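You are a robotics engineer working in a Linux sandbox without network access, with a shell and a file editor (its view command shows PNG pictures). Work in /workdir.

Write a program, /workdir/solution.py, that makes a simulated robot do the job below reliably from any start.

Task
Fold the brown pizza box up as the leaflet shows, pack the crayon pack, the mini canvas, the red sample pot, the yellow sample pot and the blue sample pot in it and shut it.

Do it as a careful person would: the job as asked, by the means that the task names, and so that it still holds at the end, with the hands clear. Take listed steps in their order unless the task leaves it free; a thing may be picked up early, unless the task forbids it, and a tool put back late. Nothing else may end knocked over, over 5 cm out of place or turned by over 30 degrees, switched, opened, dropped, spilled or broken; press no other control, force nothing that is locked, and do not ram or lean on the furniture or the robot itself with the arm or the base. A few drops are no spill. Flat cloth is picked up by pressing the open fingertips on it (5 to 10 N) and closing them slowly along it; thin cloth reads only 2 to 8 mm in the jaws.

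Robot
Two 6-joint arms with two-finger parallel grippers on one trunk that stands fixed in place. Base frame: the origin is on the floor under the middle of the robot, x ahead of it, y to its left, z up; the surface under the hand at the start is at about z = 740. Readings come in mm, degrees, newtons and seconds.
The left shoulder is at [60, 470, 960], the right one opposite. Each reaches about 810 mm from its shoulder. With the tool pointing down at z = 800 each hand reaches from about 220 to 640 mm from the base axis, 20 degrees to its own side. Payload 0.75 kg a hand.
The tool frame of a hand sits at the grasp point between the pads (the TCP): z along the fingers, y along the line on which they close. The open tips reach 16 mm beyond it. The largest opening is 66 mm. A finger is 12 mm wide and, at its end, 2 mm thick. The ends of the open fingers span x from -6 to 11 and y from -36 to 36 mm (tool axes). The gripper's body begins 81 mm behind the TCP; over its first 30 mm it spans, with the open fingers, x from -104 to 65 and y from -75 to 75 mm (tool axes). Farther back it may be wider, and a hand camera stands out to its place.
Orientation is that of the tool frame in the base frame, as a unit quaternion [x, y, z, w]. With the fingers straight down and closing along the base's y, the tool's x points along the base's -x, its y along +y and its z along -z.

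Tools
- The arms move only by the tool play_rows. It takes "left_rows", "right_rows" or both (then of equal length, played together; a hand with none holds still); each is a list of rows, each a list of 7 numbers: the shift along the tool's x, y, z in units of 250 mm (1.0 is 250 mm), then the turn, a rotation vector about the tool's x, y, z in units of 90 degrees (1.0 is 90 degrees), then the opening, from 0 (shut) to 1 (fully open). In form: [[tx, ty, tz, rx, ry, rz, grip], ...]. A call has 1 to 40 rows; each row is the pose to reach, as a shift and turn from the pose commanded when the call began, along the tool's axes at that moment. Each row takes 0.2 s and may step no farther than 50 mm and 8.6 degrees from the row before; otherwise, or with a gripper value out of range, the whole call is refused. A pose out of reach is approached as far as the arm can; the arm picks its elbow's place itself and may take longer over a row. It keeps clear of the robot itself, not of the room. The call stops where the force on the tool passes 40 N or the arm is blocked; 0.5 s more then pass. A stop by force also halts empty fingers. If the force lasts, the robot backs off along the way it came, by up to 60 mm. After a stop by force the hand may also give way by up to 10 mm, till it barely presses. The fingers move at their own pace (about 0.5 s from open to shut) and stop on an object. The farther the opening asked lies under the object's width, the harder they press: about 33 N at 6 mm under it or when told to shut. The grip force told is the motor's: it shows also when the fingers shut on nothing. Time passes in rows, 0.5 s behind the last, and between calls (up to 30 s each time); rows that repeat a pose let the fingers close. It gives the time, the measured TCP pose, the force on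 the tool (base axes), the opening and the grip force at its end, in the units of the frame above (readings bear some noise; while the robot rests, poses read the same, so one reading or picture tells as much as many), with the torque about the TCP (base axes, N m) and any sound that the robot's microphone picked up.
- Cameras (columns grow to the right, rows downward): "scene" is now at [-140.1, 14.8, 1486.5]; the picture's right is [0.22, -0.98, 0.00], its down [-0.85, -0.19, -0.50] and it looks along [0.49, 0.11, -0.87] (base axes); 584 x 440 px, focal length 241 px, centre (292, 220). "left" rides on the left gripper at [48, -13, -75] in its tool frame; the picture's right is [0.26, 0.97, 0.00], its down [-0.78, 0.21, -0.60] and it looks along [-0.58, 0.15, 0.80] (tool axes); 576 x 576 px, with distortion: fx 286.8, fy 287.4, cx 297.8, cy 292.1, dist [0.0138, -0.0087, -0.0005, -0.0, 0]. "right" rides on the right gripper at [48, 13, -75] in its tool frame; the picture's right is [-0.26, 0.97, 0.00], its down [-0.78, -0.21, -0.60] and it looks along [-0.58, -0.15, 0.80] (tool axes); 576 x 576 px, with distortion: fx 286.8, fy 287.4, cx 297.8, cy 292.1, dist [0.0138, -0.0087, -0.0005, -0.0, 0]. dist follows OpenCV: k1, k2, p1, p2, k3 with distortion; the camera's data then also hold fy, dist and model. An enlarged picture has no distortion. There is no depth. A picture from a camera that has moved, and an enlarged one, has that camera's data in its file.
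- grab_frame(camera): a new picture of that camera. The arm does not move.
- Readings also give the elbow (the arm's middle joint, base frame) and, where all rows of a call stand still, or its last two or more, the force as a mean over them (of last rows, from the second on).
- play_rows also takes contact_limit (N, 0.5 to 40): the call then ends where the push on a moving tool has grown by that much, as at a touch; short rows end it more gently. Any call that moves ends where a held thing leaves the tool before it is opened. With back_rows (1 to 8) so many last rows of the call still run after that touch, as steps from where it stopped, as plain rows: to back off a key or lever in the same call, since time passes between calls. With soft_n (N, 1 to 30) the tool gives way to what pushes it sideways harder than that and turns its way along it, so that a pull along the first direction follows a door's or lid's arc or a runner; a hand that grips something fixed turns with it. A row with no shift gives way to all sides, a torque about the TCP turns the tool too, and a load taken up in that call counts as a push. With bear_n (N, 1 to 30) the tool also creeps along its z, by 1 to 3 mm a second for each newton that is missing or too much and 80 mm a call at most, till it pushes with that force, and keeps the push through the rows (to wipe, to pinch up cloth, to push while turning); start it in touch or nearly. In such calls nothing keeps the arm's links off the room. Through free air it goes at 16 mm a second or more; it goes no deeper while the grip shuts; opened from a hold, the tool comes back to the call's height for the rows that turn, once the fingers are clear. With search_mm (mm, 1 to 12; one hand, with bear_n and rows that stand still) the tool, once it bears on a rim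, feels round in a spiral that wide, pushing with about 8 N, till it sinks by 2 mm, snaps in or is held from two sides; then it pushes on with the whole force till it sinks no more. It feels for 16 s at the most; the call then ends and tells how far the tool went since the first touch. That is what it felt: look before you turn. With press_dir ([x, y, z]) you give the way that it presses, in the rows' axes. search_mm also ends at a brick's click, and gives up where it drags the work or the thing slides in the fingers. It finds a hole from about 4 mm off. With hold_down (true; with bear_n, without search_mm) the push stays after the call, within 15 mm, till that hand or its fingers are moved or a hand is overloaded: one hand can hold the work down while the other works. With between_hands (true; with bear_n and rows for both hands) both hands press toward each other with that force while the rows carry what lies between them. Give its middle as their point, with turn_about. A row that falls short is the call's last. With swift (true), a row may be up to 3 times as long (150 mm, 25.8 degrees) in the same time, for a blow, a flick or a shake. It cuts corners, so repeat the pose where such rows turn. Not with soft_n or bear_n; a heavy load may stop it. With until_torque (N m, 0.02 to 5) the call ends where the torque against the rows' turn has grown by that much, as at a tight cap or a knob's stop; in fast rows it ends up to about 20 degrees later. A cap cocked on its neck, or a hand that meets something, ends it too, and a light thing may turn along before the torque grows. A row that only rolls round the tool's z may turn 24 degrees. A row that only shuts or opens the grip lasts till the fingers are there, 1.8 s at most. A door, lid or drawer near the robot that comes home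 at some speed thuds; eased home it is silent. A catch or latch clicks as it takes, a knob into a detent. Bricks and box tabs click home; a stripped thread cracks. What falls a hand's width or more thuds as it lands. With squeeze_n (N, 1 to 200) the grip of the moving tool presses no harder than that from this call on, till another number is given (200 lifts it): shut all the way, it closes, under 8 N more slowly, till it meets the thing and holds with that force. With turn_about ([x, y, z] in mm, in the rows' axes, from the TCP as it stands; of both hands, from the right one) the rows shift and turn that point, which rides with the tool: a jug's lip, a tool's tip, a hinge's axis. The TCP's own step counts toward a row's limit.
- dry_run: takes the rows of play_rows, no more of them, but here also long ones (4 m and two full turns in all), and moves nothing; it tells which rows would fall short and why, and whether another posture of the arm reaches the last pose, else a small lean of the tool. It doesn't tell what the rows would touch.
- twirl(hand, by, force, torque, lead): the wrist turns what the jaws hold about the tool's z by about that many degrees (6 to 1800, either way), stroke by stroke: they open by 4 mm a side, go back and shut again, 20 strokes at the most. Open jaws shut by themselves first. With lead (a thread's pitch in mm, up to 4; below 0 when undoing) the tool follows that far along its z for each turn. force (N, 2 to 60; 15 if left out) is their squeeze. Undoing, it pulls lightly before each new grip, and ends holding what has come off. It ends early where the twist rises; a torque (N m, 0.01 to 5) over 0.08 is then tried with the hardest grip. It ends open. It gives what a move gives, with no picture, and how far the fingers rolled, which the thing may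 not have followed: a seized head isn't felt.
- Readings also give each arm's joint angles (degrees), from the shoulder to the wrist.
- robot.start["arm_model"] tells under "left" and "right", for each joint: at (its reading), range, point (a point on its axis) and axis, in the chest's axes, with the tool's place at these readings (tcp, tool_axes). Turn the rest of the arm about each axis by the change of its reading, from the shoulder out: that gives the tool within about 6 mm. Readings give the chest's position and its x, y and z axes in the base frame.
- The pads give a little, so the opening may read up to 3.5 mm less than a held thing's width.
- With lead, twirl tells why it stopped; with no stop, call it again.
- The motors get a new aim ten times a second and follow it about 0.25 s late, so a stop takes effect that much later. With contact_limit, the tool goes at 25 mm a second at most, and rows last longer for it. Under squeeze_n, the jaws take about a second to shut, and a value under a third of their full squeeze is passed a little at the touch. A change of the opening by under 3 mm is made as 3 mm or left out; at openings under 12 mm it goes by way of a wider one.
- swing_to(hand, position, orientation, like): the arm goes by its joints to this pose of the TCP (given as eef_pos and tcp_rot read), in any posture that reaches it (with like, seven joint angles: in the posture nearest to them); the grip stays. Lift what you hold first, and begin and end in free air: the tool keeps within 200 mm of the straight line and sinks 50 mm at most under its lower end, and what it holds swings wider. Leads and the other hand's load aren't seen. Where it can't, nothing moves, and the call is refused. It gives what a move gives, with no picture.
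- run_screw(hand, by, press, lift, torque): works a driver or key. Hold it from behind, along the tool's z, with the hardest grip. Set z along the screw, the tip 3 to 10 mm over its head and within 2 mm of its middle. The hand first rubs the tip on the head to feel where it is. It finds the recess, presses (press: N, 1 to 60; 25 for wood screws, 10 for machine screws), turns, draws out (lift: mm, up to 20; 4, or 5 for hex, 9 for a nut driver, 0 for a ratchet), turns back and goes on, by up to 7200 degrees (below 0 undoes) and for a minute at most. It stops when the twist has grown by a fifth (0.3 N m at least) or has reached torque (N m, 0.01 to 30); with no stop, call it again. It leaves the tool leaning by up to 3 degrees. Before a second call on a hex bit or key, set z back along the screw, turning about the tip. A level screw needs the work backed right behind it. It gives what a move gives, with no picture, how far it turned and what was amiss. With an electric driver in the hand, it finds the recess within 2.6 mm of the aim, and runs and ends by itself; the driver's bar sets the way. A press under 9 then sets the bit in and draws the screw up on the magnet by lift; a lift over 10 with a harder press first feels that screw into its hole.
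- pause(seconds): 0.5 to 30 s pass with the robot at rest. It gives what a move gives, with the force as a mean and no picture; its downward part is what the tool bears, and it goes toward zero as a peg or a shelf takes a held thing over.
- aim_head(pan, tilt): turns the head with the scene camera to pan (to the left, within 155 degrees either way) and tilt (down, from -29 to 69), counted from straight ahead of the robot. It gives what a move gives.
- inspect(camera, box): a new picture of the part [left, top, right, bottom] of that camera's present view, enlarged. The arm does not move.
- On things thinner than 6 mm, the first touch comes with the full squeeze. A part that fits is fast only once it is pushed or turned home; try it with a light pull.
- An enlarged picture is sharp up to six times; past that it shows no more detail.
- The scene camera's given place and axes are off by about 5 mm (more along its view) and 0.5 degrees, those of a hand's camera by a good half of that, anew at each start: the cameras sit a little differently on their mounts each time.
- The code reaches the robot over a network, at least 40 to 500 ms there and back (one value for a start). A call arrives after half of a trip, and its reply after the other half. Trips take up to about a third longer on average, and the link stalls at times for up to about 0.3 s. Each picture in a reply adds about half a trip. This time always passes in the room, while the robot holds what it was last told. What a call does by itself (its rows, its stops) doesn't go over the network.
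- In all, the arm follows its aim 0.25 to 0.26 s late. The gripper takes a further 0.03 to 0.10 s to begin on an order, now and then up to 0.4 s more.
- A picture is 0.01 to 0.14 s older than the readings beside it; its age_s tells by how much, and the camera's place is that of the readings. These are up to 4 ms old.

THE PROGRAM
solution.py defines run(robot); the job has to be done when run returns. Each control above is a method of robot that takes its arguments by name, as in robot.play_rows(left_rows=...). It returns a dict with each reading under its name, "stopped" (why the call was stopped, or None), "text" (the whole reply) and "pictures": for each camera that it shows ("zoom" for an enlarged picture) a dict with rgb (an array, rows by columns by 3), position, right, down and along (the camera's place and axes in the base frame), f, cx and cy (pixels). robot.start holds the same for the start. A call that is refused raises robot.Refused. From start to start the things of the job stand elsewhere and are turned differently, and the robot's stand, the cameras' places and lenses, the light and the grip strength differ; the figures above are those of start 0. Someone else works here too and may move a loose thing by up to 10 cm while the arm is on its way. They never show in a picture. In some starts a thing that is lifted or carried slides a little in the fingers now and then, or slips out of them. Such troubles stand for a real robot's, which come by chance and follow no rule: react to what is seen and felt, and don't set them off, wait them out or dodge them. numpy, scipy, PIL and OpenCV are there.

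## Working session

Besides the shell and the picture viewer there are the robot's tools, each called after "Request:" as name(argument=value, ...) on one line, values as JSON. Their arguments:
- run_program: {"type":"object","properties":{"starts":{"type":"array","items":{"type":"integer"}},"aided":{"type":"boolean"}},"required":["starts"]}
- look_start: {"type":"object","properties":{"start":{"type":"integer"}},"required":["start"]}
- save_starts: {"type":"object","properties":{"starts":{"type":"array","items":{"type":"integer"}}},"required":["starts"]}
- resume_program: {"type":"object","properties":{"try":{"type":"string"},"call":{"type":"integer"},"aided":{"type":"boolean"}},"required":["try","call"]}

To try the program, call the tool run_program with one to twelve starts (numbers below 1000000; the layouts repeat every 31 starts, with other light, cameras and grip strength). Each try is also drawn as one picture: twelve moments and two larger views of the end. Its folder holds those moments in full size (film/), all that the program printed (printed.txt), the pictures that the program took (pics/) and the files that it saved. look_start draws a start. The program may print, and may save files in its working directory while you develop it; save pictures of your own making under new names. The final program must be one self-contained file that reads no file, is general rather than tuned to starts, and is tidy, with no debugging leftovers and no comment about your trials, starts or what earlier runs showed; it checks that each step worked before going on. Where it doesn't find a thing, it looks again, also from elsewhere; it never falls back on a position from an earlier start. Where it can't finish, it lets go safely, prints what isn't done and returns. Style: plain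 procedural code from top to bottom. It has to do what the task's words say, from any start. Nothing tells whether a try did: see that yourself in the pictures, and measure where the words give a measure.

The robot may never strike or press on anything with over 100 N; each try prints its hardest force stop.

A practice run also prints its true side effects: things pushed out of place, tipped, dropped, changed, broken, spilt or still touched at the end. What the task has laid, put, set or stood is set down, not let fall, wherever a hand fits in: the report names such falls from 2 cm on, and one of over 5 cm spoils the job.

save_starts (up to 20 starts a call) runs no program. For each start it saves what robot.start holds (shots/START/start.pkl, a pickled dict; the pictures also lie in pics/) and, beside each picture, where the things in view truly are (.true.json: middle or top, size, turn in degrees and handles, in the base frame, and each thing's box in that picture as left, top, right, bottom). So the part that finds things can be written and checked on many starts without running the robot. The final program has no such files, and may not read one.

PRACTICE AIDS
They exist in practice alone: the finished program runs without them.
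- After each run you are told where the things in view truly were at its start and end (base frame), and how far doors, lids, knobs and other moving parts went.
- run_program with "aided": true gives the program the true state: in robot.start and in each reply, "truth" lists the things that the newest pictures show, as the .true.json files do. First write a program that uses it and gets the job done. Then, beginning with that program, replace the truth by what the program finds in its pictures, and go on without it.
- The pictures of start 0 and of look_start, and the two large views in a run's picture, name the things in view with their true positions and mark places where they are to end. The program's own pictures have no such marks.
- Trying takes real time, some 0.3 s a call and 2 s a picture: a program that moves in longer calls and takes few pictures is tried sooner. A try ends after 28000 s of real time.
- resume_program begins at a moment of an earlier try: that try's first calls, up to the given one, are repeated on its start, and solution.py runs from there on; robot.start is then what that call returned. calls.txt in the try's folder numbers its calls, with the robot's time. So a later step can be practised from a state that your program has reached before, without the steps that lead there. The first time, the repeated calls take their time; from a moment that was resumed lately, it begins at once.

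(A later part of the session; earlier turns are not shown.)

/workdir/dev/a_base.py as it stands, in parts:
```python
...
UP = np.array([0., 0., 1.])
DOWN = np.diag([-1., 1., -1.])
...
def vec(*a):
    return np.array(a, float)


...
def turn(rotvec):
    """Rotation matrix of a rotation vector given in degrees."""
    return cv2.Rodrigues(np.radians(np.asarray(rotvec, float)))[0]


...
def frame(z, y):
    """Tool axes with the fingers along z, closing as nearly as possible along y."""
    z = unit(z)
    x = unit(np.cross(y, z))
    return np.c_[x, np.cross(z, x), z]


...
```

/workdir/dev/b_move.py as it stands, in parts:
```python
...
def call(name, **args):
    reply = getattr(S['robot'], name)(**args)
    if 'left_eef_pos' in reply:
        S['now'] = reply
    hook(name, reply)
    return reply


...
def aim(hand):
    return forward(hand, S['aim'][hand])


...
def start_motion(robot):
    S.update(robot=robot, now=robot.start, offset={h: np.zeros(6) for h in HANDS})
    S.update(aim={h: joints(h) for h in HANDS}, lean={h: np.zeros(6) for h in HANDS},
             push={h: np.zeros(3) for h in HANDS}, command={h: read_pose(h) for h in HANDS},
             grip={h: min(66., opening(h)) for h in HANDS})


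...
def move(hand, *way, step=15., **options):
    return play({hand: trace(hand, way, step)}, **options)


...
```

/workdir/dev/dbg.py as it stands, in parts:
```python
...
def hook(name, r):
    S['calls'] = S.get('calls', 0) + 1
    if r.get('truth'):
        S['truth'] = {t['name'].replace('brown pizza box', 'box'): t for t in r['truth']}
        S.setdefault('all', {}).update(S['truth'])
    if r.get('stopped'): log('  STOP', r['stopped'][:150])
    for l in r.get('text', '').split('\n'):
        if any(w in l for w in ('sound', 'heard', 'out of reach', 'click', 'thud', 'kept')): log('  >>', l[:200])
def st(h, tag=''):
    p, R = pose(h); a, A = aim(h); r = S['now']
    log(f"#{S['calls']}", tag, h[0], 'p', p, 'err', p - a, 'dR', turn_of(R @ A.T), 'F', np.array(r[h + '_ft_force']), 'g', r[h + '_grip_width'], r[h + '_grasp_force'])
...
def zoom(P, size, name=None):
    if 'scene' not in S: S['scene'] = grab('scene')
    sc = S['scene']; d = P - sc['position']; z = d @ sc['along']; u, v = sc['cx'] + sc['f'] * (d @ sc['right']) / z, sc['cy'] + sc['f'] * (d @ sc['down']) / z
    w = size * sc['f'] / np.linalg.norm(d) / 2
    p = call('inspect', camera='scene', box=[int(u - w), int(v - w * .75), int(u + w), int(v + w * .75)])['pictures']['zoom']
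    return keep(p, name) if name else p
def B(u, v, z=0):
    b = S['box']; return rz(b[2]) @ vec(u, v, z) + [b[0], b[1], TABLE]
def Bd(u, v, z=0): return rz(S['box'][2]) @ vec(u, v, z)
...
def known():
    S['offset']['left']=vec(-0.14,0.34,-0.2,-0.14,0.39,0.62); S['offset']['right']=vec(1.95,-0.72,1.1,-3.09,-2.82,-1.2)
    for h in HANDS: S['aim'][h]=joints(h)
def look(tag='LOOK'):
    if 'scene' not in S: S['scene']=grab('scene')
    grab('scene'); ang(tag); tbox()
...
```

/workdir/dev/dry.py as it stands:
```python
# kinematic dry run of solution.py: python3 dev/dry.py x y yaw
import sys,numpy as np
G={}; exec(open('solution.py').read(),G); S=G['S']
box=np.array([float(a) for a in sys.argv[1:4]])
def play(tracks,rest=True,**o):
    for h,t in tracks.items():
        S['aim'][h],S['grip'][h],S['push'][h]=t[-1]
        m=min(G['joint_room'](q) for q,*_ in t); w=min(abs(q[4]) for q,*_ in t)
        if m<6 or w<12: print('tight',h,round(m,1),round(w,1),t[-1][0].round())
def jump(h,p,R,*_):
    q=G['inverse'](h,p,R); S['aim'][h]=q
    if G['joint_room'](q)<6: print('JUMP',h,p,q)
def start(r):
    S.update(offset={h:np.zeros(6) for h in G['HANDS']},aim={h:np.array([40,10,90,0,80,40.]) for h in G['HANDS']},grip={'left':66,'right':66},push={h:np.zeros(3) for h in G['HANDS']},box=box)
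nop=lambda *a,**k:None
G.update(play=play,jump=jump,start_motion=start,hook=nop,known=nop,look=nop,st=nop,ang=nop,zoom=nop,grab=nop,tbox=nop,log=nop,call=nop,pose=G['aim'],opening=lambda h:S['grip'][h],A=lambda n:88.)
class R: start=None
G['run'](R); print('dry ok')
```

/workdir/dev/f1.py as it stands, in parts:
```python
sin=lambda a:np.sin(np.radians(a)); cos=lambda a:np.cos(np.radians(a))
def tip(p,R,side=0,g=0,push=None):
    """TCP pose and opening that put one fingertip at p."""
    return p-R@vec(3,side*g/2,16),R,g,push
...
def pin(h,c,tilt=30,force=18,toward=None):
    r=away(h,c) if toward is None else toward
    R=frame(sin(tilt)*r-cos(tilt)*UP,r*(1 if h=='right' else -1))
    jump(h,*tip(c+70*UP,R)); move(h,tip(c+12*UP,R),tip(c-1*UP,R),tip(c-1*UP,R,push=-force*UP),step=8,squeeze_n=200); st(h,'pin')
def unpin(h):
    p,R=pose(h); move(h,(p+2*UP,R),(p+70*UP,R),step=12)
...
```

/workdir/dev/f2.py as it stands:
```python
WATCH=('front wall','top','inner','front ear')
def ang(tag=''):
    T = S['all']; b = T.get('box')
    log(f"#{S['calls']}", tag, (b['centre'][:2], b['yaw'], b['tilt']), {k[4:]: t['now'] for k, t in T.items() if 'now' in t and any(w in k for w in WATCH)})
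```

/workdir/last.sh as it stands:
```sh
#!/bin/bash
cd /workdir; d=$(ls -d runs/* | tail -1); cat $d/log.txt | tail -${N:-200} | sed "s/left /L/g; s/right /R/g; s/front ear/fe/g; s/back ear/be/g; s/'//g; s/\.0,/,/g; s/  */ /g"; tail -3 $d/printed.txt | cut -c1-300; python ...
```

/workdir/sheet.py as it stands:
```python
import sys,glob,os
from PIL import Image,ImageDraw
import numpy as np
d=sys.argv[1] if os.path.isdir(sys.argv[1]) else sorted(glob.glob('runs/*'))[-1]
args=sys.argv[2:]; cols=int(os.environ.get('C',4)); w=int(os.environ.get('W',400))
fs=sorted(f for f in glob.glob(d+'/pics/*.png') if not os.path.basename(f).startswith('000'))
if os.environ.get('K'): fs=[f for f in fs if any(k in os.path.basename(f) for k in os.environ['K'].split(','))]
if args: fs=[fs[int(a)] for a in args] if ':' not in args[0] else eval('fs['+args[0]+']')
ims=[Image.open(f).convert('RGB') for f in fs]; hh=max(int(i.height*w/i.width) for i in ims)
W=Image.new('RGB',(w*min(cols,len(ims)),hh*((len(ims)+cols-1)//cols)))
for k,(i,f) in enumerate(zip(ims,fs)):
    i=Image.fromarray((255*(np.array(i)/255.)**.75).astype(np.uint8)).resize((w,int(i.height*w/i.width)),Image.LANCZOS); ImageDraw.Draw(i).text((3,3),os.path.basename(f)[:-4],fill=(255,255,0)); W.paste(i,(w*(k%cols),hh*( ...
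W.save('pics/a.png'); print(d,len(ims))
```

```bash
cd /workdir; K=zoom C=3 W=450 ./last.sh
```

```text
#3 LOOK ([383, 94.0], -9, 0) {Rside: 84.2, Lside: 84.5, inner wall: 10.8, wall top: -0.7, front wall: 0, Rfe: 88.9}
#6 pin l p [393.2 148.8 753.4] err [-1.6 -0.8 -0.1] dR [-0.1 0.3 -0. ] F [-3.3 2.9 22.7] g 0.0 25.7
#7 LOOK ([381, 95.0], -9, 0) {Rside: 84.2, Lside: 84.5, inner wall: 10.8, wall top: -0.7, front wall: 0.1, Rfe: 88.8}
#10 edge r p [357. -75.4 765. ] err [-0.4 -1.7 2. ] dR [-0.4 0.2 0.1] F [-2.3 -9.3 4.9] g 65.1 4.2
#10 ([381, 95.0], -9, 0) {Rside: 84.2, Lside: 84.5, inner wall: 10.8, wall top: -0.5, front wall: -0, Rfe: 88.8, Lfe: 89.7}
#11 8 ([381, 95.0], -9, 0) {Rside: 84.2, Lside: 84.5, inner wall: 16.6, wall top: 3.2, front wall: 2.3, Rfe: 88.8, Lfe: 89.7}
#12 16 ([381, 95.0], -9, 0) {Rside: 84.2, Lside: 84.5, inner wall: 20.2, wall top: 5.3, front wall: 7.7, Rfe: 88.8, Lfe: 89.7}
#13 26 ([381, 95.0], -9, 0) {Rside: 84.2, Lside: 84.5, inner wall: 22.9, wall top: 7.5, front wall: 13.3, Rfe: 88.8, Lfe: 89.7}
#14 38 ([381, 95.0], -9, 0) {Rside: 84.2, Lside: 84.5, inner wall: 27.4, wall top: 10.5, front wall: 23.1, Rfe: 88.8, Lfe: 89.7}
#15 50 ([381, 95.0], -9, 0) {Rside: 84.2, Lside: 84.5, inner wall: 31.3, wall top: 12.3, front wall: 30.3, Rfe: 88.8, Lfe: 89.7}
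#16 (-50, 55) ([381, 95.0], -9, 0) {Rside: 84.2, Lside: 84.5, inner wall: 26.9, wall top: 10, front wall: 37.7, Rfe: 88.8, Lfe: 89.7}
#17 (-38, 40) ([382, 95.0], -9, 0) {Rside: 84.2, Lside: 84.5, inner wall: 16.6, wall top: 4.1, front wall: 49.6, Rfe: 88.8, Lfe: 89.7}
#18 (-20, 38) ([382, 95.0], -9, 0) {Rside: 84.2, Lside: 84.5, inner wall: 13.4, wall top: 1.4, front wall: 63.9, Rfe: 88.8, Lfe: 89.7}
#19 (-2, 38) ([382, 95.0], -9, 0) {Rside: 84.2, Lside: 84.5, inner wall: 13.2, wall top: 1.1, front wall: 86.2, Rfe: 89.1, Lfe: 89.7}
#19 r p [374.9 24.2 802.8] err [ 1.7 -2.3 0.9] dR [-0.3 0. 0. ] F [-4.2 -7. -2.2] g 63.9 0.6
#23 LOOK ([382, 95.0], -9, 0) {Rside: 84.2, Lside: 84.5, inner wall: 13.7, wall top: 1.4, front wall: 45.3, Rfe: 89, Lfe: 89.7}
#26 (-30, 82, 30, 20) ([382, 95.0], -9, 0) {Rside: 84.2, Lside: 84.5, inner wall: 13.4, wall top: 1.2, front wall: 46.5, Rfe: 89, Lfe: 89.7}
#26 r p [359. -48.7 833.3] err [-2.4 -0.9 1.4] dR [-0.1 -0. -0.1] F [-3.5 -4. -0.4] g 29.8 0.2
#27 (0, 84, 30, 20) ([382, 95.0], -9, 0) {Rside: 84.2, Lside: 84.5, inner wall: 13.6, wall top: 1.4, front wall: 65.1, Rfe: 89, Lfe: 89.7}
#27 r p [364.2 -18.6 834.7] err [-1.9 -0.4 0.8] dR [0. 0.1 0.1] F [-0.5 -1.9 -1.2] g 29.8 0.1
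#28 (18, 78, 40, 20) ([382, 95.0], -9, 0) {Rside: 84.2, Lside: 84.5, inner wall: 14, wall top: 2, front wall: 70, Rfe: 89, Lfe: 89.7}
#28 r p [366.4 -6.7 827.4] err [-1.8 -1.6 1.2] dR [-0.2 0.1 -0.1] F [-0.7 -1.5 -1.3] g 40.0 0.0
#29 (29, 66, 50, 20) ([382, 95.0], -9, 0) {Rside: 84.2, Lside: 84.5, inner wall: 13.7, wall top: 1.2, front wall: 72, Rfe: 89, Lfe: 89.7}
#29 r p [369.2 2.2 815.4] err [0. 1. 2.9] dR [ 0.3 -0.1 0.1] F [-1. -1. -0.2] g 50.2 0.3
#30 (34, 52, 55, 20) ([382, 95.0], -9, 0) {Rside: 84.2, Lside: 84.5, inner wall: 13.3, wall top: 1, front wall: 65, Rfe: 89, Lfe: 89.7}
#30 r p [369.8 3.7 798.3] err [ 0.2 -0. 0.7] dR [-0.1 0. -0. ] F [ 0.3 -1. -0.3] g 53.3 1.0
#32 (33, 40, 48, 15) ([382, 95.0], -9, 0) {Rside: 84.2, Lside: 84.5, inner wall: 13.2, wall top: 1, front wall: 65.8, Rfe: 89, Lfe: 89.7}
#32 r p [369.1 5.3 788.4] err [-1. -1.4 -0.8] dR [-0.2 0.1 -0. ] F [-3.5 -4.7 -1. ] g 47.4 0.3
#33 (26, 28, 38, 10) ([382, 95.0], -9, 0) {Rside: 84.1, Lside: 84.5, inner wall: 13.1, wall top: 0.9, front wall: 68.3, Rfe: 89, Lfe: 89.7}
#33 r p [370.8 4.2 783.2] err [ 1. -1.4 2.8] dR [-0. -0. -0.1] F [-3.8 -6.1 -0.2] g 38.4 0.3
#35 (17, 20, 24, 5) ([382, 95.0], -9, 0) {Rside: 84.1, Lside: 84.5, inner wall: 13, wall top: 0.9, front wall: 74.8, Rfe: 89, Lfe: 89.7}
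#35 r p [371.3 3.4 776.3] err [ 1.5 -1.3 1.4] dR [-0.1 -0. -0. ] F [-1.9 -3.9 -1.1] g 23.9 0.1
#36 (11, 17, 14, 0) ([382, 95.0], -9, 0) {Rside: 84.1, Lside: 84.5, inner wall: 13.3, wall top: 1.4, front wall: 80.2, Rfe: 89, Lfe: 89.7}
#36 r p [370.2 2.6 775.1] err [ 0.4 -2.5 2.1] dR [-0.1 -0. -0.1] F [-1.6 -4.7 -0.3] g 14.3 0.3
#37 (5, 17, 3, 0) ([382, 95.0], -9, 0) {Rside: 84.1, Lside: 84.5, inner wall: 9.6, wall top: -2.4, front wall: 89.6, Rfe: 89.6, Lfe: 89.7}
#37 r p [369.9 2.2 774.6] err [ 0.2 -2.4 1.6] dR [-0.2 0. -0.2] F [-2.4 -3. 0.8] g 2.8 1.7
#41 LOOK ([382, 95.0], -9, 0) {Rside: 84.1, Lside: 84.5, inner wall: 13.2, wall top: 1.6, front wall: 76.5, Rfe: 89, Lfe: 89.7}
runs/027_start1 7
322 625.1 s inspect
```

```bash
cd /workdir; cat > dev/e10.py <<'E'
WATCH=WATCH+('side',)
def run(robot):
    start_motion(robot); hook('',robot.start); known(); look()
    jump('left',aim('left')[0]+60*UP,aim('left')[1])
    pin('left',B(0,50),force=18,tilt=25,toward=Bd(0,-1)); look()
    h='right'; H=B(0,-94.6); n=Bd(0,1); L=105.5; s=1; N=4
    ax=np.cross(UP,n)
    def inn(x,z,g,t,f=None): return tip(H+x*n+z*UP,turn(ax*-t)@frame(-UP,s*n),s,g,f)
    jump(h,*inn(-90,125,0,20)); move(h,inn(-90,125,0,20),inn(-90,55,0,20))
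    for w in((-55,65,0,20),(-30,78,0,20),(0,84,10,20),(18,78,30,20),(29,66,50,20),(34,52,55,20),(33,40,48,15),(26,28,38,10),(17,20,24,5),(11,17,14,0),(5,17,3,0)):
        move(h,inn(*w),step=6); ang(w); st(h)
        if w[2] in(55,38,3): zoom(H,300)
    move(h,inn(15,18,25,0)); move(h,inn(15,80,25,0)); look(); zoom(B(0,0),400)
E
./mk.sh dev/a_base.py dev/b_move.py dev/dbg.py dev/f1.py dev/f2.py dev/e10.py; python3 dev/dry.py 383 92 -9
```

```text
dry ok
```

Request:
resume_program(try="runs/027_start1", call=304, aided=true)

```text
start 1: the program ran to its end; ended at 635 s after 26 calls; force stops 0; side effects: kit box is still touched; picture: runs/028_start1/film.png
truly, at the start (base frame, mm): brown pizza box middle [380.0, 59.0, 741.0], turned -8.0 degrees; crayon pack middle [418.0, -220.0, 748.0], turned -6.0 degrees; brown pizza box inside top [380.0, 60.0, 742.0], turned -8.0 degrees; mini canvas middle [317.0, -277.0, 748.0], turned -21.0 degrees; red sample pot middle [566.0, -125.0, 749.0], turned -114.0 degrees; yellow sample pot middle [537.0, -236.0, 749.0], turned -144.0 degrees; blue sample pot middle [608.0, -263.0, 749.0], turned -45.0 degrees; brown pizza box front wall middle [362.0, -61.0, 741.0], turned to -0.0 degrees (shut 90.0, open 0.0); brown pizza box left side middle [264.0, 76.0, 741.0], turned to -0.0 degrees (shut 90.0, open 0.0); brown pizza box wall top middle [358.0, -89.0, 741.0], turned to -0.0 degrees (shut 90.0, open 0.0); brown pizza box left front ear middle [246.0, -44.0, 741.0], turned to -0.0 degrees (shut 90.0, open 0.0); brown pizza box right side middle [495.0, 42.0, 741.0], turned to 0.0 degrees (shut 90.0, open 0.0); brown pizza box inner wall middle [354.0, -116.0, 741.0], turned to -0.0 degrees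 (shut 90.0, open 0.0); brown pizza box back wall middle [397.0, 178.0, 741.0], turned to -0.0 degrees (shut 90.0, open 0.0); brown pizza box right front ear middle [477.0, -78.0, 741.0], turned to -0.0 degrees (shut 90.0, open 0.0); brown pizza box left back ear middle [282.0, 195.0, 741.0], turned to 0.0 degrees (shut 90.0, open 0.0)
truly, at the end (base frame, mm): brown pizza box middle [380.0, 98.0, 741.0], turned -9.0 degrees; crayon pack middle [418.0, -220.0, 748.0], turned -6.0 degrees; brown pizza box inside top [381.0, 99.0, 742.0], turned -9.0 degrees; mini canvas middle [317.0, -277.0, 748.0], turned -21.0 degrees; red sample pot middle [566.0, -125.0, 749.0], turned -114.0 degrees; yellow sample pot middle [537.0, -236.0, 749.0], turned -144.0 degrees; blue sample pot middle [608.0, -263.0, 749.0], turned -45.0 degrees; brown pizza box inner wall middle [363.0, -8.0, 800.0], turned to 71.2 degrees (shut 90.0, open 0.0); brown pizza box wall top middle [360.0, -29.0, 784.0], turned to 24.5 degrees (shut 90.0, open 0.0); brown pizza box back wall middle [400.0, 217.0, 741.0], turned to 0.1 degrees (shut 90.0, open 0.0); brown pizza box right back ear middle [459.0, 179.0, 768.0], turned to 89.3 degrees (shut 90.0, open 0.0); brown pizza box front wall middle [363.0, -12.0, 761.0], turned to 50.9 degrees (shut 90.0, open 0.0); brown pizza box left back ear middle [332.0, 200.0, 768.0], turned to 87.7 degrees (shut 90.0, open 0.0); brown pizza box right front ear middle [428.0, -4.0, 769.0], turned to 88.8 degrees (shut 90.0, open 0.0); brown pizza box left front ear middle [304.0, 16.0, 768.0], turned to 89.1 degrees (shut 90.0, open 0.0); brown pizza box right side middle [472.0, 83.0, 767.0], turned to 86.3 degrees (shut 90.0, open 0.0)
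truly, parts that move: brown pizza box front wall turns from 90 (shut) to 0 (open) degrees: -0 at the start, -0 to 90.6 on the way, 50.9 at the end; brown pizza box left side turns from 90 (shut) to 0 (open) degrees: -0 at the start, -0 to 84.5 on the way, 84.5 at the end; brown pizza box wall top turns from 90 (shut) to 0 (open) degrees: -0 at the start, -0.7 to 52.9 on the way, 24.5 at the end; brown pizza box left front ear turns from 90 (shut) to 0 (open) degrees: -0 at the start, -0 to 91.6 on the way, 89.1 at the end; brown pizza box right side turns from 90 (shut) to 0 (open) degrees: 0 at the start, 0 to 88 on the way, 86.3 at the end; brown pizza box inner wall turns from 90 (shut) to 0 (open) degrees: -0 at the start, -0 to 126.1 on the way, 71.2 at the end; brown pizza box back wall turns from 90 (shut) to 0 (open) degrees: -0 at the start, -0 to 0.2 on the way, 0.1 at the end; brown pizza box right front ear turns from 90 (shut) to 0 (open) degrees: -0 at the start, -0 to 91.5 on the way, 88.8 at the end
```

```bash
cd /workdir; K=zoom C=3 W=450 ./last.sh
```

```text
#3 LOOK ([382, 95.0], -9, 0) {inner wall: 13.7, wall top: 1.4, Rside: 84.2, Lside: 84.5, front wall: 45.3, Rfe: 89.0}
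#6 pin l p [392.4 150.6 753.9] err [-1.5 0. 0.4] dR [-0.3 0.3 0. ] F [ 0.2 0.1 20.9] g 0.0 25.9
#7 LOOK ([380, 97.0], -9, 0) {inner wall: 13.5, wall top: 1.2, Rside: 84.2, Lside: 84.5, front wall: 43.8, Rfe: 88.9}
#10 (-55, 65, 0, 20) ([380, 97.0], -9, 0) {inner wall: 13.8, wall top: 1.5, Rside: 84.2, Lside: 84.5, front wall: 54, Rfe: 88.9, Lfe: 89.7}
#10 r p [357.6 -57. 820.7] err [-1.1 -0.4 0.7] dR [ 0.1 0.1 -0.1] F [-0.5 0.5 -0.2] g 0.0 26.2
#11 (-30, 78, 0, 20) ([380, 97.0], -9, 0) {inner wall: 15.1, wall top: 2.3, Rside: 84.2, Lside: 84.5, front wall: 67.3, Rfe: 88.9, Lfe: 89.7}
#11 r p [361.3 -31.5 834.6] err [-1.3 0.4 1.6] dR [0. 0.1 0.3] F [-0.2 -0.6 -0.1] g 0.0 26.3
#12 (0, 84, 10, 20) ([380, 97.0], -9, 0) {inner wall: 16.5, wall top: 3.2, Rside: 84.2, Lside: 84.5, front wall: 84, Rfe: 88.9, Lfe: 89.7}
#12 r p [365.1 -8.1 839. ] err [-1.5 -1.1 1.7] dR [-0.1 0. 0.3] F [-3.1 -4.5 -1. ] g 8.7 0.0
#13 (18, 78, 30, 20) ([380, 97.0], -9, 0) {inner wall: 28.9, wall top: 11.6, Rside: 84.1, Lside: 84.5, front wall: 90.6, Rfe: 91.5, Lfe: 91.6}
#13 r p [368.3 2.5 830.8] err [0.3 0.9 2.9] dR [ 0.2 -0.2 0.2] F [ 0.6 -0.1 1. ] g 29.4 0.1
#14 (29, 66, 50, 20) ([380, 97.0], -9, 0) {inner wall: 50.1, wall top: 17, Rside: 83.9, Lside: 84.5, front wall: 89.7, Rfe: 90.1, Lfe: 90.0}
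#14 r p [369.3 5. 818.3] err [1.1 1.9 5.8] dR [ 0.9 -0.2 -0.1] F [-1.5 -1.1 1.8] g 50.5 0.6
#15 (34, 52, 55, 20) ([380, 97.0], -9, 0) {inner wall: 80.1, wall top: 16.8, Rside: 83.9, Lside: 84.5, front wall: 89.2, Rfe: 89.5, Lfe: 89.9}
#15 r p [369. 6.4 800.5] err [0.5 0.6 2.9] dR [ 0.3 -0. -0.2] F [-0.2 -0.6 0.9] g 53.6 1.7
#17 (33, 40, 48, 15) ([380, 97.0], -9, 0) {inner wall: 98.6, wall top: 14.3, Rside: 84, Lside: 84.5, front wall: 89.8, Rfe: 90, Lfe: 90.0}
#17 r p [369.9 8.7 795.1] err [ 0.8 -0. 5.8] dR [ 0.5 -0.3 0.1] F [-3.3 -3.3 1.7] g 47.7 0.1
#18 (26, 28, 38, 10) ([380, 97.0], -9, 0) {inner wall: 110.9, wall top: 16.1, Rside: 84.8, Lside: 84.5, front wall: 89.6, Rfe: 89.5, Lfe: 89.6}
#18 r p [370.5 11.6 789.8] err [1.7 4.1 9.3] dR [ 1.2 -0.7 0.2] F [-1.3 0. 2.3] g 38.4 1.1
#20 (17, 20, 24, 5) ([380, 97.0], -9, 0) {inner wall: 117.1, wall top: 19.9, Rside: 85.6, Lside: 84.5, front wall: 89.8, Rfe: 89.6, Lfe: 89.6}
#20 r p [370.3 13. 789.1] err [ 1.6 6.3 14.2] dR [ 1.9 -0.9 -0. ] F [1. 2.4 5.2] g 24.8 5.7
#21 (11, 17, 14, 0) ([380, 97.0], -9, 0) {inner wall: 120.6, wall top: 37.1, Rside: 87, Lside: 84.5, front wall: 89.8, Rfe: 89.6, Lfe: 89.6}
#21 r p [370.2 10.5 788. ] err [ 1.4 3.4 15. ] dR [ 1.2 -0.8 0.2] F [1.3 3.6 7. ] g 14.9 6.7
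#22 (5, 17, 3, 0) ([380, 98.0], -9, 0) {inner wall: 126.1, wall top: 52.8, Rside: 87.9, Lside: 84.5, front wall: 90.5, Rfe: 90, Lfe: 90.0}
#22 r p [370.7 6.4 786. ] err [ 2. -0.1 13. ] dR [ 0.7 -0.7 0.2] F [-4.6 -6.2 5.5] g 5.6 13.3
#26 LOOK ([380, 98.0], -9, 0) {inner wall: 71.2, wall top: 24.5, Rside: 86.3, Lside: 84.5, front wall: 50.9, Rfe: 88.8, Lfe: 89.1}
runs/028_start1 5
330 635.3 s inspect
```

```bash
cd /workdir; cat > dev/e10.py <<'E'
WATCH=WATCH+('side',)
def run(robot):
    start_motion(robot); hook('',robot.start); known(); look()
    jump('left',aim('left')[0]+60*UP,aim('left')[1])
    pin('left',B(0,50),force=18,tilt=25,toward=Bd(0,-1)); look()
    h='right'; H=B(0,-94.6); n=Bd(0,1); L=105.5; s=1; N=4
    ax=np.cross(UP,n)
    def inn(x,z,g,t,f=None): return tip(H+x*n+z*UP,turn(ax*-t)@frame(-UP,s*n),s,g,f)
    jump(h,*inn(-90,125,0,35)); move(h,inn(-90,125,0,35),inn(-90,55,0,35))
    for w in((-45,60,0,35),(-5,68,0,35),(5,68,0,35),(12,65,0,35),(18,60,0,30),(20,55,0,25),(30,58,50,20),(34,50,55,20),(33,36,48,15),(26,24,38,10),(17,14,24,5),(11,10,14,0),(5,10,3,0),(5,5,0,0,-12*UP)):
        move(h,inn(*w),step=6); ang(w); st(h)
        if w[0] in(20,26,5): zoom(H,300)
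    move(h,inn(15,18,25,0)); move(h,inn(15,80,25,0)); look(); zoom(B(0,0),400)
E
./mk.sh dev/a_base.py dev/b_move.py dev/dbg.py dev/f1.py dev/f2.py dev/e10.py; python3 dev/dry.py 383 92 -9
```

```text
dry ok
```

Request:
resume_program(try="runs/027_start1", call=304, aided=true)

```text
start 1: the program ran to its end; ended at 639 s after 31 calls; force stops 1, the hardest at 40 N; side effects: kit box is still touched; picture: runs/029_start1/film.png
truly, at the start (base frame, mm): brown pizza box middle [380.0, 59.0, 741.0], turned -8.0 degrees; crayon pack middle [418.0, -220.0, 748.0], turned -6.0 degrees; brown pizza box inside top [380.0, 60.0, 742.0], turned -8.0 degrees; mini canvas middle [317.0, -277.0, 748.0], turned -21.0 degrees; red sample pot middle [566.0, -125.0, 749.0], turned -114.0 degrees; yellow sample pot middle [537.0, -236.0, 749.0], turned -144.0 degrees; blue sample pot middle [608.0, -263.0, 749.0], turned -45.0 degrees; brown pizza box front wall middle [362.0, -61.0, 741.0], turned to -0.0 degrees (shut 90.0, open 0.0); brown pizza box left side middle [264.0, 76.0, 741.0], turned to -0.0 degrees (shut 90.0, open 0.0); brown pizza box wall top middle [358.0, -89.0, 741.0], turned to -0.0 degrees (shut 90.0, open 0.0); brown pizza box left front ear middle [246.0, -44.0, 741.0], turned to -0.0 degrees (shut 90.0, open 0.0); brown pizza box right side middle [495.0, 42.0, 741.0], turned to 0.0 degrees (shut 90.0, open 0.0); brown pizza box inner wall middle [354.0, -116.0, 741.0], turned to -0.0 degrees (shut 90.0, open 0.0); brown pizza box back wall middle [397.0, 178.0, 741.0], turned to -0.0 degrees (shut 90.0, open 0.0); brown pizza box right front ear middle [477.0, -78.0, 741.0], turned to -0.0 degrees (shut 90.0, open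 0.0); brown pizza box left back ear middle [282.0, 195.0, 741.0], turned to 0.0 degrees (shut 90.0, open 0.0)
truly, at the end (base frame, mm): brown pizza box middle [381.0, 97.0, 741.0], turned -9.0 degrees; crayon pack middle [418.0, -220.0, 748.0], turned -6.0 degrees; brown pizza box inside top [381.0, 98.0, 742.0], turned -9.0 degrees; mini canvas middle [317.0, -277.0, 748.0], turned -21.0 degrees; red sample pot middle [566.0, -125.0, 749.0], turned -114.0 degrees; yellow sample pot middle [537.0, -236.0, 749.0], turned -144.0 degrees; blue sample pot middle [608.0, -263.0, 749.0], turned -45.0 degrees; brown pizza box inner wall middle [366.0, 10.0, 804.0], turned to 8.4 degrees (shut 90.0, open 0.0); brown pizza box wall top middle [363.0, -14.0, 791.0], turned to 76.0 degrees (shut 90.0, open 0.0); brown pizza box back wall middle [400.0, 216.0, 741.0], turned to 0.0 degrees (shut 90.0, open 0.0); brown pizza box right back ear middle [469.0, 176.0, 775.0], turned to 89.3 degrees (shut 90.0, open 0.0); brown pizza box front wall middle [364.0, -6.0, 765.0], turned to 68.0 degrees (shut 90.0, open 0.0); brown pizza box left back ear middle [323.0, 200.0, 775.0], turned to 87.8 degrees (shut 90.0, open 0.0); brown pizza box right front ear middle [439.0, 0.0, 775.0], turned to 102.1 degrees (shut 90.0, open 0.0); brown pizza box left front ear middle [295.0, 23.0, 775.0], turned to 102.3 degrees (shut 90.0, open 0.0); brown pizza box right side middle [480.0, 80.0, 765.0], turned to 69.0 degrees (shut 90.0, open 0.0)
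truly, parts that move: brown pizza box front wall turns from 90 (shut) to 0 (open) degrees: -0 at the start, -0 to 119.9 on the way, 68 at the end; brown pizza box left side turns from 90 (shut) to 0 (open) degrees: -0 at the start, -0 to 84.5 on the way, 70.4 at the end; brown pizza box wall top turns from 90 (shut) to 0 (open) degrees: -0 at the start, -0 to 137.7 on the way, 76 at the end; brown pizza box left front ear turns from 90 (shut) to 0 (open) degrees: -0 at the start, -0 to 172 on the way, 102.3 at the end; brown pizza box right side turns from 90 (shut) to 0 (open) degrees: 0 at the start, 0 to 84.2 on the way, 69 at the end; brown pizza box inner wall turns from 90 (shut) to 0 (open) degrees: -0 at the start, -4.4 to 32.5 on the way, 8.4 at the end; brown pizza box back wall turns from 90 (shut) to 0 (open) degrees: -0 at the start, -0 to 0.2 on the way, 0 at the end; brown pizza box right front ear turns from 90 (shut) to 0 (open) degrees: -0 at the start, -0 to 172 on the way, 102.1 at the end
```

```bash
cd /workdir; K=zoom C=3 W=450 ./last.sh
```

```text
#3 LOOK ([382, 95.0], -9, 0) {inner wall: 13.7, wall top: 1.4, Rside: 84.2, Lside: 84.5, front wall: 45.3, Rfe: 89.0}
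#6 pin l p [392.4 151. 753.7] err [-1.5 0.4 0.2] dR [-0.1 0.3 0.1] F [-0.9 1.8 22.2] g 0.0 25.7
#7 LOOK ([380, 97.0], -9, 0) {inner wall: 13.6, wall top: 1.3, Rside: 84.2, Lside: 84.5, front wall: 44.2, Rfe: 88.9}
#10 (-45, 60, 0, 35) ([380, 97.0], -9, 0) {inner wall: 13.7, wall top: 1.5, Rside: 84.2, Lside: 84.5, front wall: 55.5, Rfe: 88.9, Lfe: 89.7}
#10 r p [359.2 -50.7 812.6] err [-0.5 -0.2 -0.5] dR [-0.2 0.1 -0.1] F [ 0. -1. -0.3] g 0.0 26.1
#11 (-5, 68, 0, 35) ([380, 97.0], -9, 0) {inner wall: 14.3, wall top: 1.9, Rside: 84.2, Lside: 84.5, front wall: 85.1, Rfe: 88.9, Lfe: 89.7}
#11 r p [364.7 -11.9 821.1] err [-1.3 -1. 0. ] dR [-0.1 0.1 -0. ] F [-2.2 -3.7 0.1] g 0.0 26.0
#12 (5, 68, 0, 35) ([380, 97.0], -9, 0) {inner wall: 18.3, wall top: 5.8, Rside: 84, Lside: 84.5, front wall: 91.6, Rfe: 102.5, Lfe: 103.4}
#12 r p [365.4 -2.8 820.4] err [-2.1 -1.7 -0.7] dR [-0.2 0.1 -0.1] F [-0.9 -2.9 0.8] g 0.0 25.5
#14 (12, 65, 0, 35) ([380, 97.0], -9, 0) {inner wall: 22, wall top: 7.8, Rside: 78.1, Lside: 84.5, front wall: 98, Rfe: 125.8, Lfe: 127.0}
#14 r p [367.4 6.3 819.3] err [-1.2 0.5 1.2] dR [ 0.1 -0.1 0. ] F [-1.3 -0.2 0.4] g 0.0 25.9
#15 (18, 60, 0, 30) ([380, 97.0], -9, 0) {inner wall: 19.5, wall top: 6.1, Rside: 74.8, Lside: 84.5, front wall: 104.1, Rfe: 135.7, Lfe: 136.6}
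#15 r p [369.3 13.9 819.1] err [-0.4 0.9 5.3] dR [ 0.4 -0.4 0.2] F [-0.5 0.6 1.2] g 0.0 25.2
#16 (20, 55, 0, 25) ([380, 97.0], -9, 0) {inner wall: 18, wall top: 5.4, Rside: 72.9, Lside: 84.5, front wall: 108.7, Rfe: 141, Lfe: 141.9}
#16 r p [370.8 17.5 815.3] err [0.6 1.3 5.8] dR [ 0.4 -0.3 -0.2] F [ 0.1 -2. 0.3] g 0.0 25.3
#18 (30, 58, 50, 20) ([380, 97.0], -9, 0) {inner wall: 22.8, wall top: 7.9, Rside: 69, Lside: 84.5, front wall: 112.5, Rfe: 140.9, Lfe: 141.4}
#18 r p [368.6 6.1 809.6] err [0.2 2. 5.1] dR [ 0.5 -0.1 -0.2] F [-0.8 -1.1 1. ] g 49.6 0.3
#19 (34, 50, 55, 20) ([380, 97.0], -9, 0) {inner wall: 26.5, wall top: 10.4, Rside: 68.4, Lside: 84.5, front wall: 115.7, Rfe: 146.9, Lfe: 147.1}
#19 r p [370.2 8.7 805.1] err [1.6 2.9 9.4] dR [ 1.1 -0.4 -0.3] F [-0.5 0.2 2.5] g 55.5 0.6
#20 (33, 36, 48, 15) ([380, 97.0], -9, 0) {inner wall: 32.5, wall top: 18.8, Rside: 67, Lside: 84.5, front wall: 119.9, Rfe: 154.8, Lfe: 154.9}
#20 r p [371.2 15.6 800.2] err [ 2.1 6.9 15. ] dR [ 2. -0.8 -0.1] F [0.4 2.9 5.6] g 48.7 2.5
#21 (26, 24, 38, 10) ([380, 97.0], -9, 0) {inner wall: 24.8, wall top: 81.3, Rside: 66.4, Lside: 84.5, front wall: 117.6, Rfe: 172, Lfe: 172.0}
#21 r p [371.5 15.6 792.3] err [ 2.6 8. 15.9] dR [ 2.1 -1.1 0. ] F [0.3 3.9 6.5] g 39.1 2.5
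#23 (17, 14, 24, 5) ([380, 97.0], -9, 0) {inner wall: 17.1, wall top: 96.8, Rside: 60.6, Lside: 84.5, front wall: 112.5, Rfe: 172, Lfe: 172.0}
#23 r p [371.8 19.3 795.1] err [ 3.1 12.6 26.2] dR [ 3.2 -1.4 0.2] F [ 1.5 5.4 12.3] g 24.8 2.0
#24 (11, 10, 14, 0) ([380, 97.0], -9, 0) {inner wall: 14, wall top: 107.8, Rside: 59.8, Lside: 84.5, front wall: 108.9, Rfe: 172, Lfe: 172.0}
#24 r p [372.9 21.4 797. ] err [ 4.1 14.3 31. ] dR [ 3.7 -1.8 0.2] F [ 0.1 1.7 13.3] g 15.2 3.3
#25 (5, 10, 3, 0) ([380, 97.0], -9, 0) {inner wall: -3.6, wall top: 137, Rside: 64.9, Lside: 84.5, front wall: 104.7, Rfe: 171.5, Lfe: 171.7}
#25 r p [372.2 17.2 796.7] err [ 3.5 10.6 30.7] dR [ 3. -1.6 0.3] F [-1. 0.1 19.1] g 9.9 25.3
 STOP stopped in row 4 (Rhand): the force on the tool passed its limit at 40 N (the readings are from after the stop); the commanded pose is now the me
#27 (5, 5, 0, 0, array([ -0., -0., -12.])) ([380, 97.0], -9, 0) {inner wall: -4.4, wall top: 137.7, Rside: 65.5, Lside: 84.5, front wall: 104.7, Rfe: 171.6, Lfe: 171.8}
#27 r p [371.9 17.4 796.7] err [0. 0. 0.] dR [0. 0. 0.] F [-1. -1.5 2.2] g 9.9 25.1
#31 LOOK ([381, 97.0], -9, 0) {inner wall: 8.4, wall top: 76, Rside: 69, Lside: 70.4, front wall: 68, Rfe: 102.1, Lfe: 102.3}
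runs/029_start1 7
335 638.8 s inspect
```

```bash
cd /workdir; cat > dev/e10.py <<'E'
WATCH=WATCH+('side',)
def run(robot):
    start_motion(robot); hook('',robot.start); known(); look()
    jump('left',aim('left')[0]+60*UP,aim('left')[1])
    pin('left',B(0,50),force=18,tilt=25,toward=Bd(0,-1)); look()
    h='right'; H=B(0,-94.6); n=Bd(0,1); L=105.5; s=1; N=4
    ax=np.cross(UP,n)
    def inn(x,z,g,t,f=None): return tip(H+x*n+z*UP,turn(ax*-t)@frame(-UP,s*n),s,g,f)
    jump(h,*inn(-90,125,0,20)); move(h,inn(-90,125,0,20),inn(-90,55,0,20))
    for w in((-55,65,0,20),(-30,78,0,20),(0,86,10,20),(20,84,30,20),(34,72,50,20),(41,54,60,20),(38,36,52,15),(28,24,38,10),(17,16,24,5),(11,14,14,0),(5,14,3,0),(5,14,3,0,-8*UP),(5,14,3,0,-16*UP),(5,14,3,0,-22*UP),(5,14,0,0,-22*UP)):
        move(h,inn(*w),step=6); ang(w); st(h)
    zoom(H,300)
    move(h,inn(15,18,25,0)); move(h,inn(15,80,25,0)); look(); zoom(B(0,0),400)
E
./mk.sh dev/a_base.py dev/b_move.py dev/dbg.py dev/f1.py dev/f2.py dev/e10.py; python3 dev/dry.py 383 92 -9
```

```text
dry ok
```

Request:
resume_program(try="runs/027_start1", call=304, aided=true)

```text
start 1: the program ran to its end; ended at 641 s after 28 calls; force stops 0; side effects: none; picture: runs/030_start1/film.png
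truly, at the start (base frame, mm): brown pizza box middle [380.0, 59.0, 741.0], turned -8.0 degrees; crayon pack middle [418.0, -220.0, 748.0], turned -6.0 degrees; brown pizza box inside top [380.0, 60.0, 742.0], turned -8.0 degrees; mini canvas middle [317.0, -277.0, 748.0], turned -21.0 degrees; red sample pot middle [566.0, -125.0, 749.0], turned -114.0 degrees; yellow sample pot middle [537.0, -236.0, 749.0], turned -144.0 degrees; blue sample pot middle [608.0, -263.0, 749.0], turned -45.0 degrees; brown pizza box front wall middle [362.0, -61.0, 741.0], turned to -0.0 degrees (shut 90.0, open 0.0); brown pizza box left side middle [264.0, 76.0, 741.0], turned to -0.0 degrees (shut 90.0, open 0.0); brown pizza box wall top middle [358.0, -89.0, 741.0], turned to -0.0 degrees (shut 90.0, open 0.0); brown pizza box left front ear middle [246.0, -44.0, 741.0], turned to -0.0 degrees (shut 90.0, open 0.0); brown pizza box right side middle [495.0, 42.0, 741.0], turned to 0.0 degrees (shut 90.0, open 0.0); brown pizza box inner wall middle [354.0, -116.0, 741.0], turned to -0.0 degrees (shut 90.0, open 0.0); brown pizza box back wall middle [397.0, 178.0, 741.0], turned to -0.0 degrees (shut 90.0, open 0.0); brown pizza box right front ear middle [477.0, -78.0, 741.0], turned to -0.0 degrees (shut 90.0, open 0.0); brown pizza box left back ear middle [282.0, 195.0, 741.0], turned to 0.0 degrees (shut 90.0, open 0.0)
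truly, at the end (base frame, mm): brown pizza box middle [380.0, 88.0, 741.0], turned -9.0 degrees; crayon pack middle [418.0, -220.0, 748.0], turned -6.0 degrees; brown pizza box inside top [380.0, 89.0, 742.0], turned -9.0 degrees; mini canvas middle [317.0, -277.0, 748.0], turned -21.0 degrees; red sample pot middle [566.0, -125.0, 749.0], turned -114.0 degrees; yellow sample pot middle [537.0, -236.0, 749.0], turned -144.0 degrees; blue sample pot middle [608.0, -263.0, 749.0], turned -45.0 degrees; brown pizza box back wall middle [398.0, 207.0, 741.0], turned to -0.1 degrees (shut 90.0, open 0.0); brown pizza box inner wall middle [364.0, -16.0, 797.0], turned to 73.4 degrees (shut 90.0, open 0.0); brown pizza box right back ear middle [458.0, 169.0, 769.0], turned to 88.9 degrees (shut 90.0, open 0.0); brown pizza box left back ear middle [331.0, 190.0, 768.0], turned to 87.3 degrees (shut 90.0, open 0.0); brown pizza box wall top middle [361.0, -38.0, 784.0], turned to 29.8 degrees (shut 90.0, open 0.0); brown pizza box front wall middle [363.0, -22.0, 761.0], turned to 51.6 degrees (shut 90.0, open 0.0); brown pizza box right front ear middle [429.0, -14.0, 769.0], turned to 89.0 degrees (shut 90.0, open 0.0); brown pizza box left front ear middle [304.0, 6.0, 768.0], turned to 89.4 degrees (shut 90.0, open 0.0); brown pizza box right side middle [472.0, 74.0, 767.0], turned to 86.3 degrees (shut 90.0, open 0.0)
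truly, parts that move: brown pizza box front wall turns from 90 (shut) to 0 (open) degrees: -0 at the start, -0 to 91.1 on the way, 51.6 at the end; brown pizza box left side turns from 90 (shut) to 0 (open) degrees: -0 at the start, -0 to 88 on the way, 88 at the end; brown pizza box wall top turns from 90 (shut) to 0 (open) degrees: -0 at the start, -0 to 55.5 on the way, 29.8 at the end; brown pizza box left front ear turns from 90 (shut) to 0 (open) degrees: -0 at the start, -0 to 98.5 on the way, 89.4 at the end; brown pizza box right side turns from 90 (shut) to 0 (open) degrees: 0 at the start, 0 to 88.2 on the way, 86.3 at the end; brown pizza box inner wall turns from 90 (shut) to 0 (open) degrees: -0 at the start, -0 to 125.7 on the way, 73.4 at the end; brown pizza box back wall turns from 90 (shut) to 0 (open) degrees: -0 at the start, -0.1 to 1.6 on the way, -0.1 at the end; brown pizza box right front ear turns from 90 (shut) to 0 (open) degrees: -0 at the start, -0 to 97.9 on the way, 89 at the end
```

```bash
cd /workdir; K=zoom C=3 W=450 ./last.sh | sed 's/Lside: 84.5, //'
```

```text
#3 LOOK ([382, 95.0], -9, 0) {inner wall: 13.7, wall top: 1.4, Rside: 84.2, front wall: 45.3, Rfe: 89.0}
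#6 pin l p [392.3 150.4 753.5] err [-1.5 -0.2 -0. ] dR [-0.3 0.3 -0.1] F [-0.1 0.4 21.8] g 0.0 25.7
#7 LOOK ([379, 97.0], -9, 0) {inner wall: 13.6, wall top: 1.2, Rside: 84.2, front wall: 44, Rfe: 88.9}
#10 (-55, 65, 0, 20) ([379, 97.0], -9, 0) {inner wall: 13.9, wall top: 1.6, Rside: 84.2, front wall: 53.6, Rfe: 88.9, Lfe: 89.7}
#10 r p [357.6 -58. 820. ] err [-0.1 -1.4 -0. ] dR [-0.1 0. -0.1] F [ 0.6 -0.2 0.1] g 0.0 26.1
#11 (-30, 78, 0, 20) ([379, 97.0], -9, 0) {inner wall: 15.1, wall top: 2.3, Rside: 84.2, front wall: 67.3, Rfe: 88.9, Lfe: 89.7}
#11 r p [362.3 -32.5 833.8] err [ 0.7 -0.6 0.7] dR [ 0. 0. -0.1] F [ 3.1 2.3 -0.3] g 0.0 26.1
#12 (0, 86, 10, 20) ([379, 97.0], -9, 0) {inner wall: 16, wall top: 2.9, Rside: 84.2, front wall: 84.5, Rfe: 88.9, Lfe: 89.7}
#12 r p [364.6 -7.9 840.4] err [-1. -0.9 1.1] dR [ 0. -0. -0.2] F [-1.5 -1.8 0.4] g 8.7 0.1
#13 (20, 84, 30, 20) ([379, 97.0], -9, 0) {inner wall: 26.5, wall top: 10, Rside: 84.1, front wall: 90.5, Rfe: 90.8, Lfe: 90.9}
#13 r p [367.3 2.3 834.9] err [ 0. -1.3 1. ] dR [ 0. -0.1 0.2] F [-2.3 -2.7 -1.2] g 30.1 0.0
#14 (34, 72, 50, 20) ([379, 97.0], -9, 0) {inner wall: 43.4, wall top: 16, Rside: 84, front wall: 91.1, Rfe: 97.9, Lfe: 98.5}
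#14 r p [369.1 8.5 824.5] err [1.2 0.5 6. ] dR [ 0.6 -0.2 -0. ] F [-1.9 -1.6 1.4] g 50.5 0.0
#15 (41, 54, 60, 20) ([379, 97.0], -9, 0) {inner wall: 74.3, wall top: 16.3, Rside: 84, front wall: 90.7, Rfe: 92.7, Lfe: 92.9}
#15 r p [369.3 11.8 801.4] err [1. 1.5 2.7] dR [ 0.5 -0.2 0.1] F [2.5 1.5 0.4] g 60.8 0.1
#16 (38, 36, 52, 15) ([379, 97.0], -9, 0) {inner wall: 104.2, wall top: 14.9, Rside: 84.8, front wall: 89, Rfe: 89.5, Lfe: 89.5}
#16 r p [368.8 11.2 787.6] err [ 0.3 -0.5 2.9] dR [ 0.3 -0.3 0.1] F [-3. -4.7 0.6] g 52.1 0.4
#17 (28, 24, 38, 10) ([379, 97.0], -9, 0) {inner wall: 119.8, wall top: 14.9, Rside: 85.7, front wall: 89.8, Rfe: 89.6, Lfe: 89.6}
#17 r p [369.4 11.7 782.4] err [1.2 2.2 5.9] dR [ 0.8 -0.3 -0. ] F [-0.8 -0.7 0.1] g 38.8 1.2
#18 (17, 16, 24, 5) ([379, 97.0], -9, 0) {inner wall: 122.3, wall top: 23.7, Rside: 86.5, front wall: 89.9, Rfe: 89.6, Lfe: 89.6}
#18 r p [369.2 12. 781.7] err [ 1.5 5.3 10.9] dR [ 1.5 -0.8 -0.1] F [0.8 3.9 0.5] g 24.2 3.5
 STOP stopped in row 5 (Rhand): the held thing Lthe tool; the commanded pose is now the measured one
#19 (11, 14, 14, 0) ([379, 97.0], -9, 0) {inner wall: 124.2, wall top: 40.8, Rside: 87.8, front wall: 90.1, Rfe: 89.7, Lfe: 89.7}
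#19 r p [369.3 9.6 779.6] err [0. 0. 0.] dR [0. 0. 0.] F [-2.5 -3.4 -0.6] g 13.9 1.4
#20 (5, 14, 3, 0) ([381, 99.0], -9, 0) {inner wall: 125.7, wall top: 53.7, Rside: 88, front wall: 90.5, Rfe: 90, Lfe: 90.0}
#20 r p [370.3 7.5 779.1] err [2.6 1. 9.1] dR [ 0.5 -0.6 0. ] F [ 2.6 2.1 -1.2] g 5.3 14.3
#21 (5, 14, 3, 0, array([-0., -0., -8.])) ([381, 99.0], -9, 0) {inner wall: 125.5, wall top: 54, Rside: 88.1, front wall: 90.5, Rfe: 90, Lfe: 90.0}
#21 r p [370.8 7.8 779.6] err [3.1 1.3 9.6] dR [ 0.5 -0.6 0. ] F [-6. -9.4 0.3] g 5.3 14.2
#22 (5, 14, 3, 0, array([ -0., -0., -16.])) ([381, 99.0], -9, 0) {inner wall: 125, wall top: 54.5, Rside: 88.1, front wall: 90.5, Rfe: 90, Lfe: 90.0}
#22 r p [371.4 7.4 779.6] err [3.7 0.9 9.6] dR [ 0.5 -0.6 0. ] F [-1.8 -4.8 9.3] g 5.3 13.8
#23 (5, 14, 3, 0, array([ -0., -0., -22.])) ([381, 99.0], -9, 0) {inner wall: 124.4, wall top: 55.1, Rside: 88.1, front wall: 90.5, Rfe: 90, Lfe: 90.0}
#23 r p [370.6 7.4 778.1] err [2.9 0.8 8.1] dR [ 0.5 -0.6 0.1] F [ 5.1 2.9 19.9] g 5.6 14.0
#24 (5, 14, 0, 0, array([ -0., -0., -22.])) ([381, 99.0], -9, 0) {inner wall: 124.1, wall top: 55.5, Rside: 88.2, front wall: 90.4, Rfe: 90, Lfe: 90.0}
#24 r p [370.8 7.7 778.1] err [ 2.8 -0.3 8.1] dR [ 0.4 -0.6 0.1] F [-3.1 -7.4 18.1] g 5.0 32.7
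#28 LOOK ([380, 88.0], -9, 0) {inner wall: 73.4, wall top: 29.8, Rside: 86.3, Lside: 88, front wall: 51.6, Rfe: 89, Lfe: 89.4}
runs/030_start1 3
332 640.9 s inspect
```

```bash
cd /workdir; cat >> dev/f2.py <<'E'
def sidelift(h,H,n,m,r,w,s,N=7,lean=10,top=42,follow=.4):
    """n: inward across the hinge, m: the way of the push along the hinge, w: half width"""
    ax=np.cross(UP,n); R0=turn(np.cross(UP,m)*-lean)@frame(-UP,s*m)
    def at(a,out=0,dz=0,f=None): return tip(H+r*(-cos(a)*n+sin(a)*UP)-(w+out)*m+dz*UP,turn(ax*a*follow)@R0,-s,66,f)
    jump(h,*at(0,8,40)); move(h,at(0,8,10),at(0,8,-1,-2*UP),step=6)
    move(h,at(0,0,-1,-2*UP+m),at(0,0,-1,-2*UP+N*m),step=3); st(h,'edge'); ang()
    for a in(6,14,24,33,top):
        move(h,at(a,0,0,N*m+1.5*(cos(a)*UP+sin(a)*n)),step=4,rest=False); ang(a)
    st(h); call('pause',seconds=2)
    move(h,at(top,14),at(top,14,50)); look()
E
cat > dev/e10.py <<'E'
WATCH=WATCH+('side',)
def run(robot):
    start_motion(robot); hook('',robot.start); known(); look()
    jump('left',aim('left')[0]+60*UP,aim('left')[1])
    jump('right',vec(380,-150,900),DOWN)
    pin('left',B(0,-50),force=22,tilt=30,toward=Bd(0,-1)); look()
    h='right'; H=B(0,-94.6); n=Bd(0,1); L=105.5; s=1; N=4
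    sidelift(h,H,n,Bd(-1,0),88,86,-1)
    zoom(H,300)
    unpin('left'); pin('left',B(0,50),force=18,tilt=25,toward=Bd(0,-1)); look(); H=B(0,-94.6)
    ax=np.cross(UP,n)
    def inn(x,z,g,t,f=None): return tip(H+x*n+z*UP,turn(ax*-t)@frame(-UP,s*n),s,g,f)
    jump(h,*inn(-125,100,0,35)); move(h,inn(-125,100,0,35),inn(-120,15,0,35))
    for w in((-95,18,0,35),(-78,38,0,35),(-55,58,0,35),(-30,72,0,25),(0,80,10,20),(16,78,30,20),(29,68,50,20),(37,54,60,20),(36,36,52,15),(28,24,38,10),(17,16,24,5),(11,14,14,0),(5,14,3,0)):
        move(h,inn(*w),step=6); ang(w); st(h)
    zoom(H,300)
    move(h,inn(15,18,25,0)); move(h,inn(15,80,25,0)); look(); zoom(B(0,0),400)
E
./mk.sh dev/a_base.py dev/b_move.py dev/dbg.py dev/f1.py dev/f2.py dev/e10.py; python3 dev/dry.py 383 92 -9
```

```text
tight right 2.7 97.2 [ 49.  67.  25.  -0. 107. 149.]Traceback (most recent call last):
  File "/workdir/dev/dry.py", line 18, in <module>
    G['run'](R); print('dry ok')
    ~~~~~~~~^^^
  File "<string>", line 361, in run
  File "<string>", line 353, in sidelift
  File "<string>", line 235, in move
  File "<string>", line 197, in trace
GiveUp: the right arm cannot follow its way
```

```bash
cd /workdir; sed -i 's/sidelift(h,H,n,Bd(-1,0),88,86,-1)/sidelift(h,H,n,Bd(1,0),88,86,1,follow=.2)/' dev/e10.py
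./mk.sh dev/a_base.py dev/b_move.py dev/dbg.py dev/f1.py dev/f2.py dev/e10.py; python3 dev/dry.py 383 92 -9
```

```text
JUMP right [290.5 -81.3 801.5] [ 63.5  31.1  97.6 -12.7  49.  170.7]
tight right 2.5 43.6 [ 64.  36.  98. -14.  44. 172.]
tight right 2.9 43.6 [ 63.  36.  97. -14.  44. 171.]
tight right 3.8 44.8 [ 63.  36.  96. -14.  47. 171.]
tight right 4.3 47.9 [ 63.  35.  94. -13.  51. 170.]
tight right 4.9 52.5 [ 64.  36.  90. -13.  57. 170.]
tight right 5.5 57.9 [ 64.  36.  86. -13.  62. 169.]
tight right 4.9 66.7 [ 66.  33.  79. -12.  74. 168.]
dry ok
```

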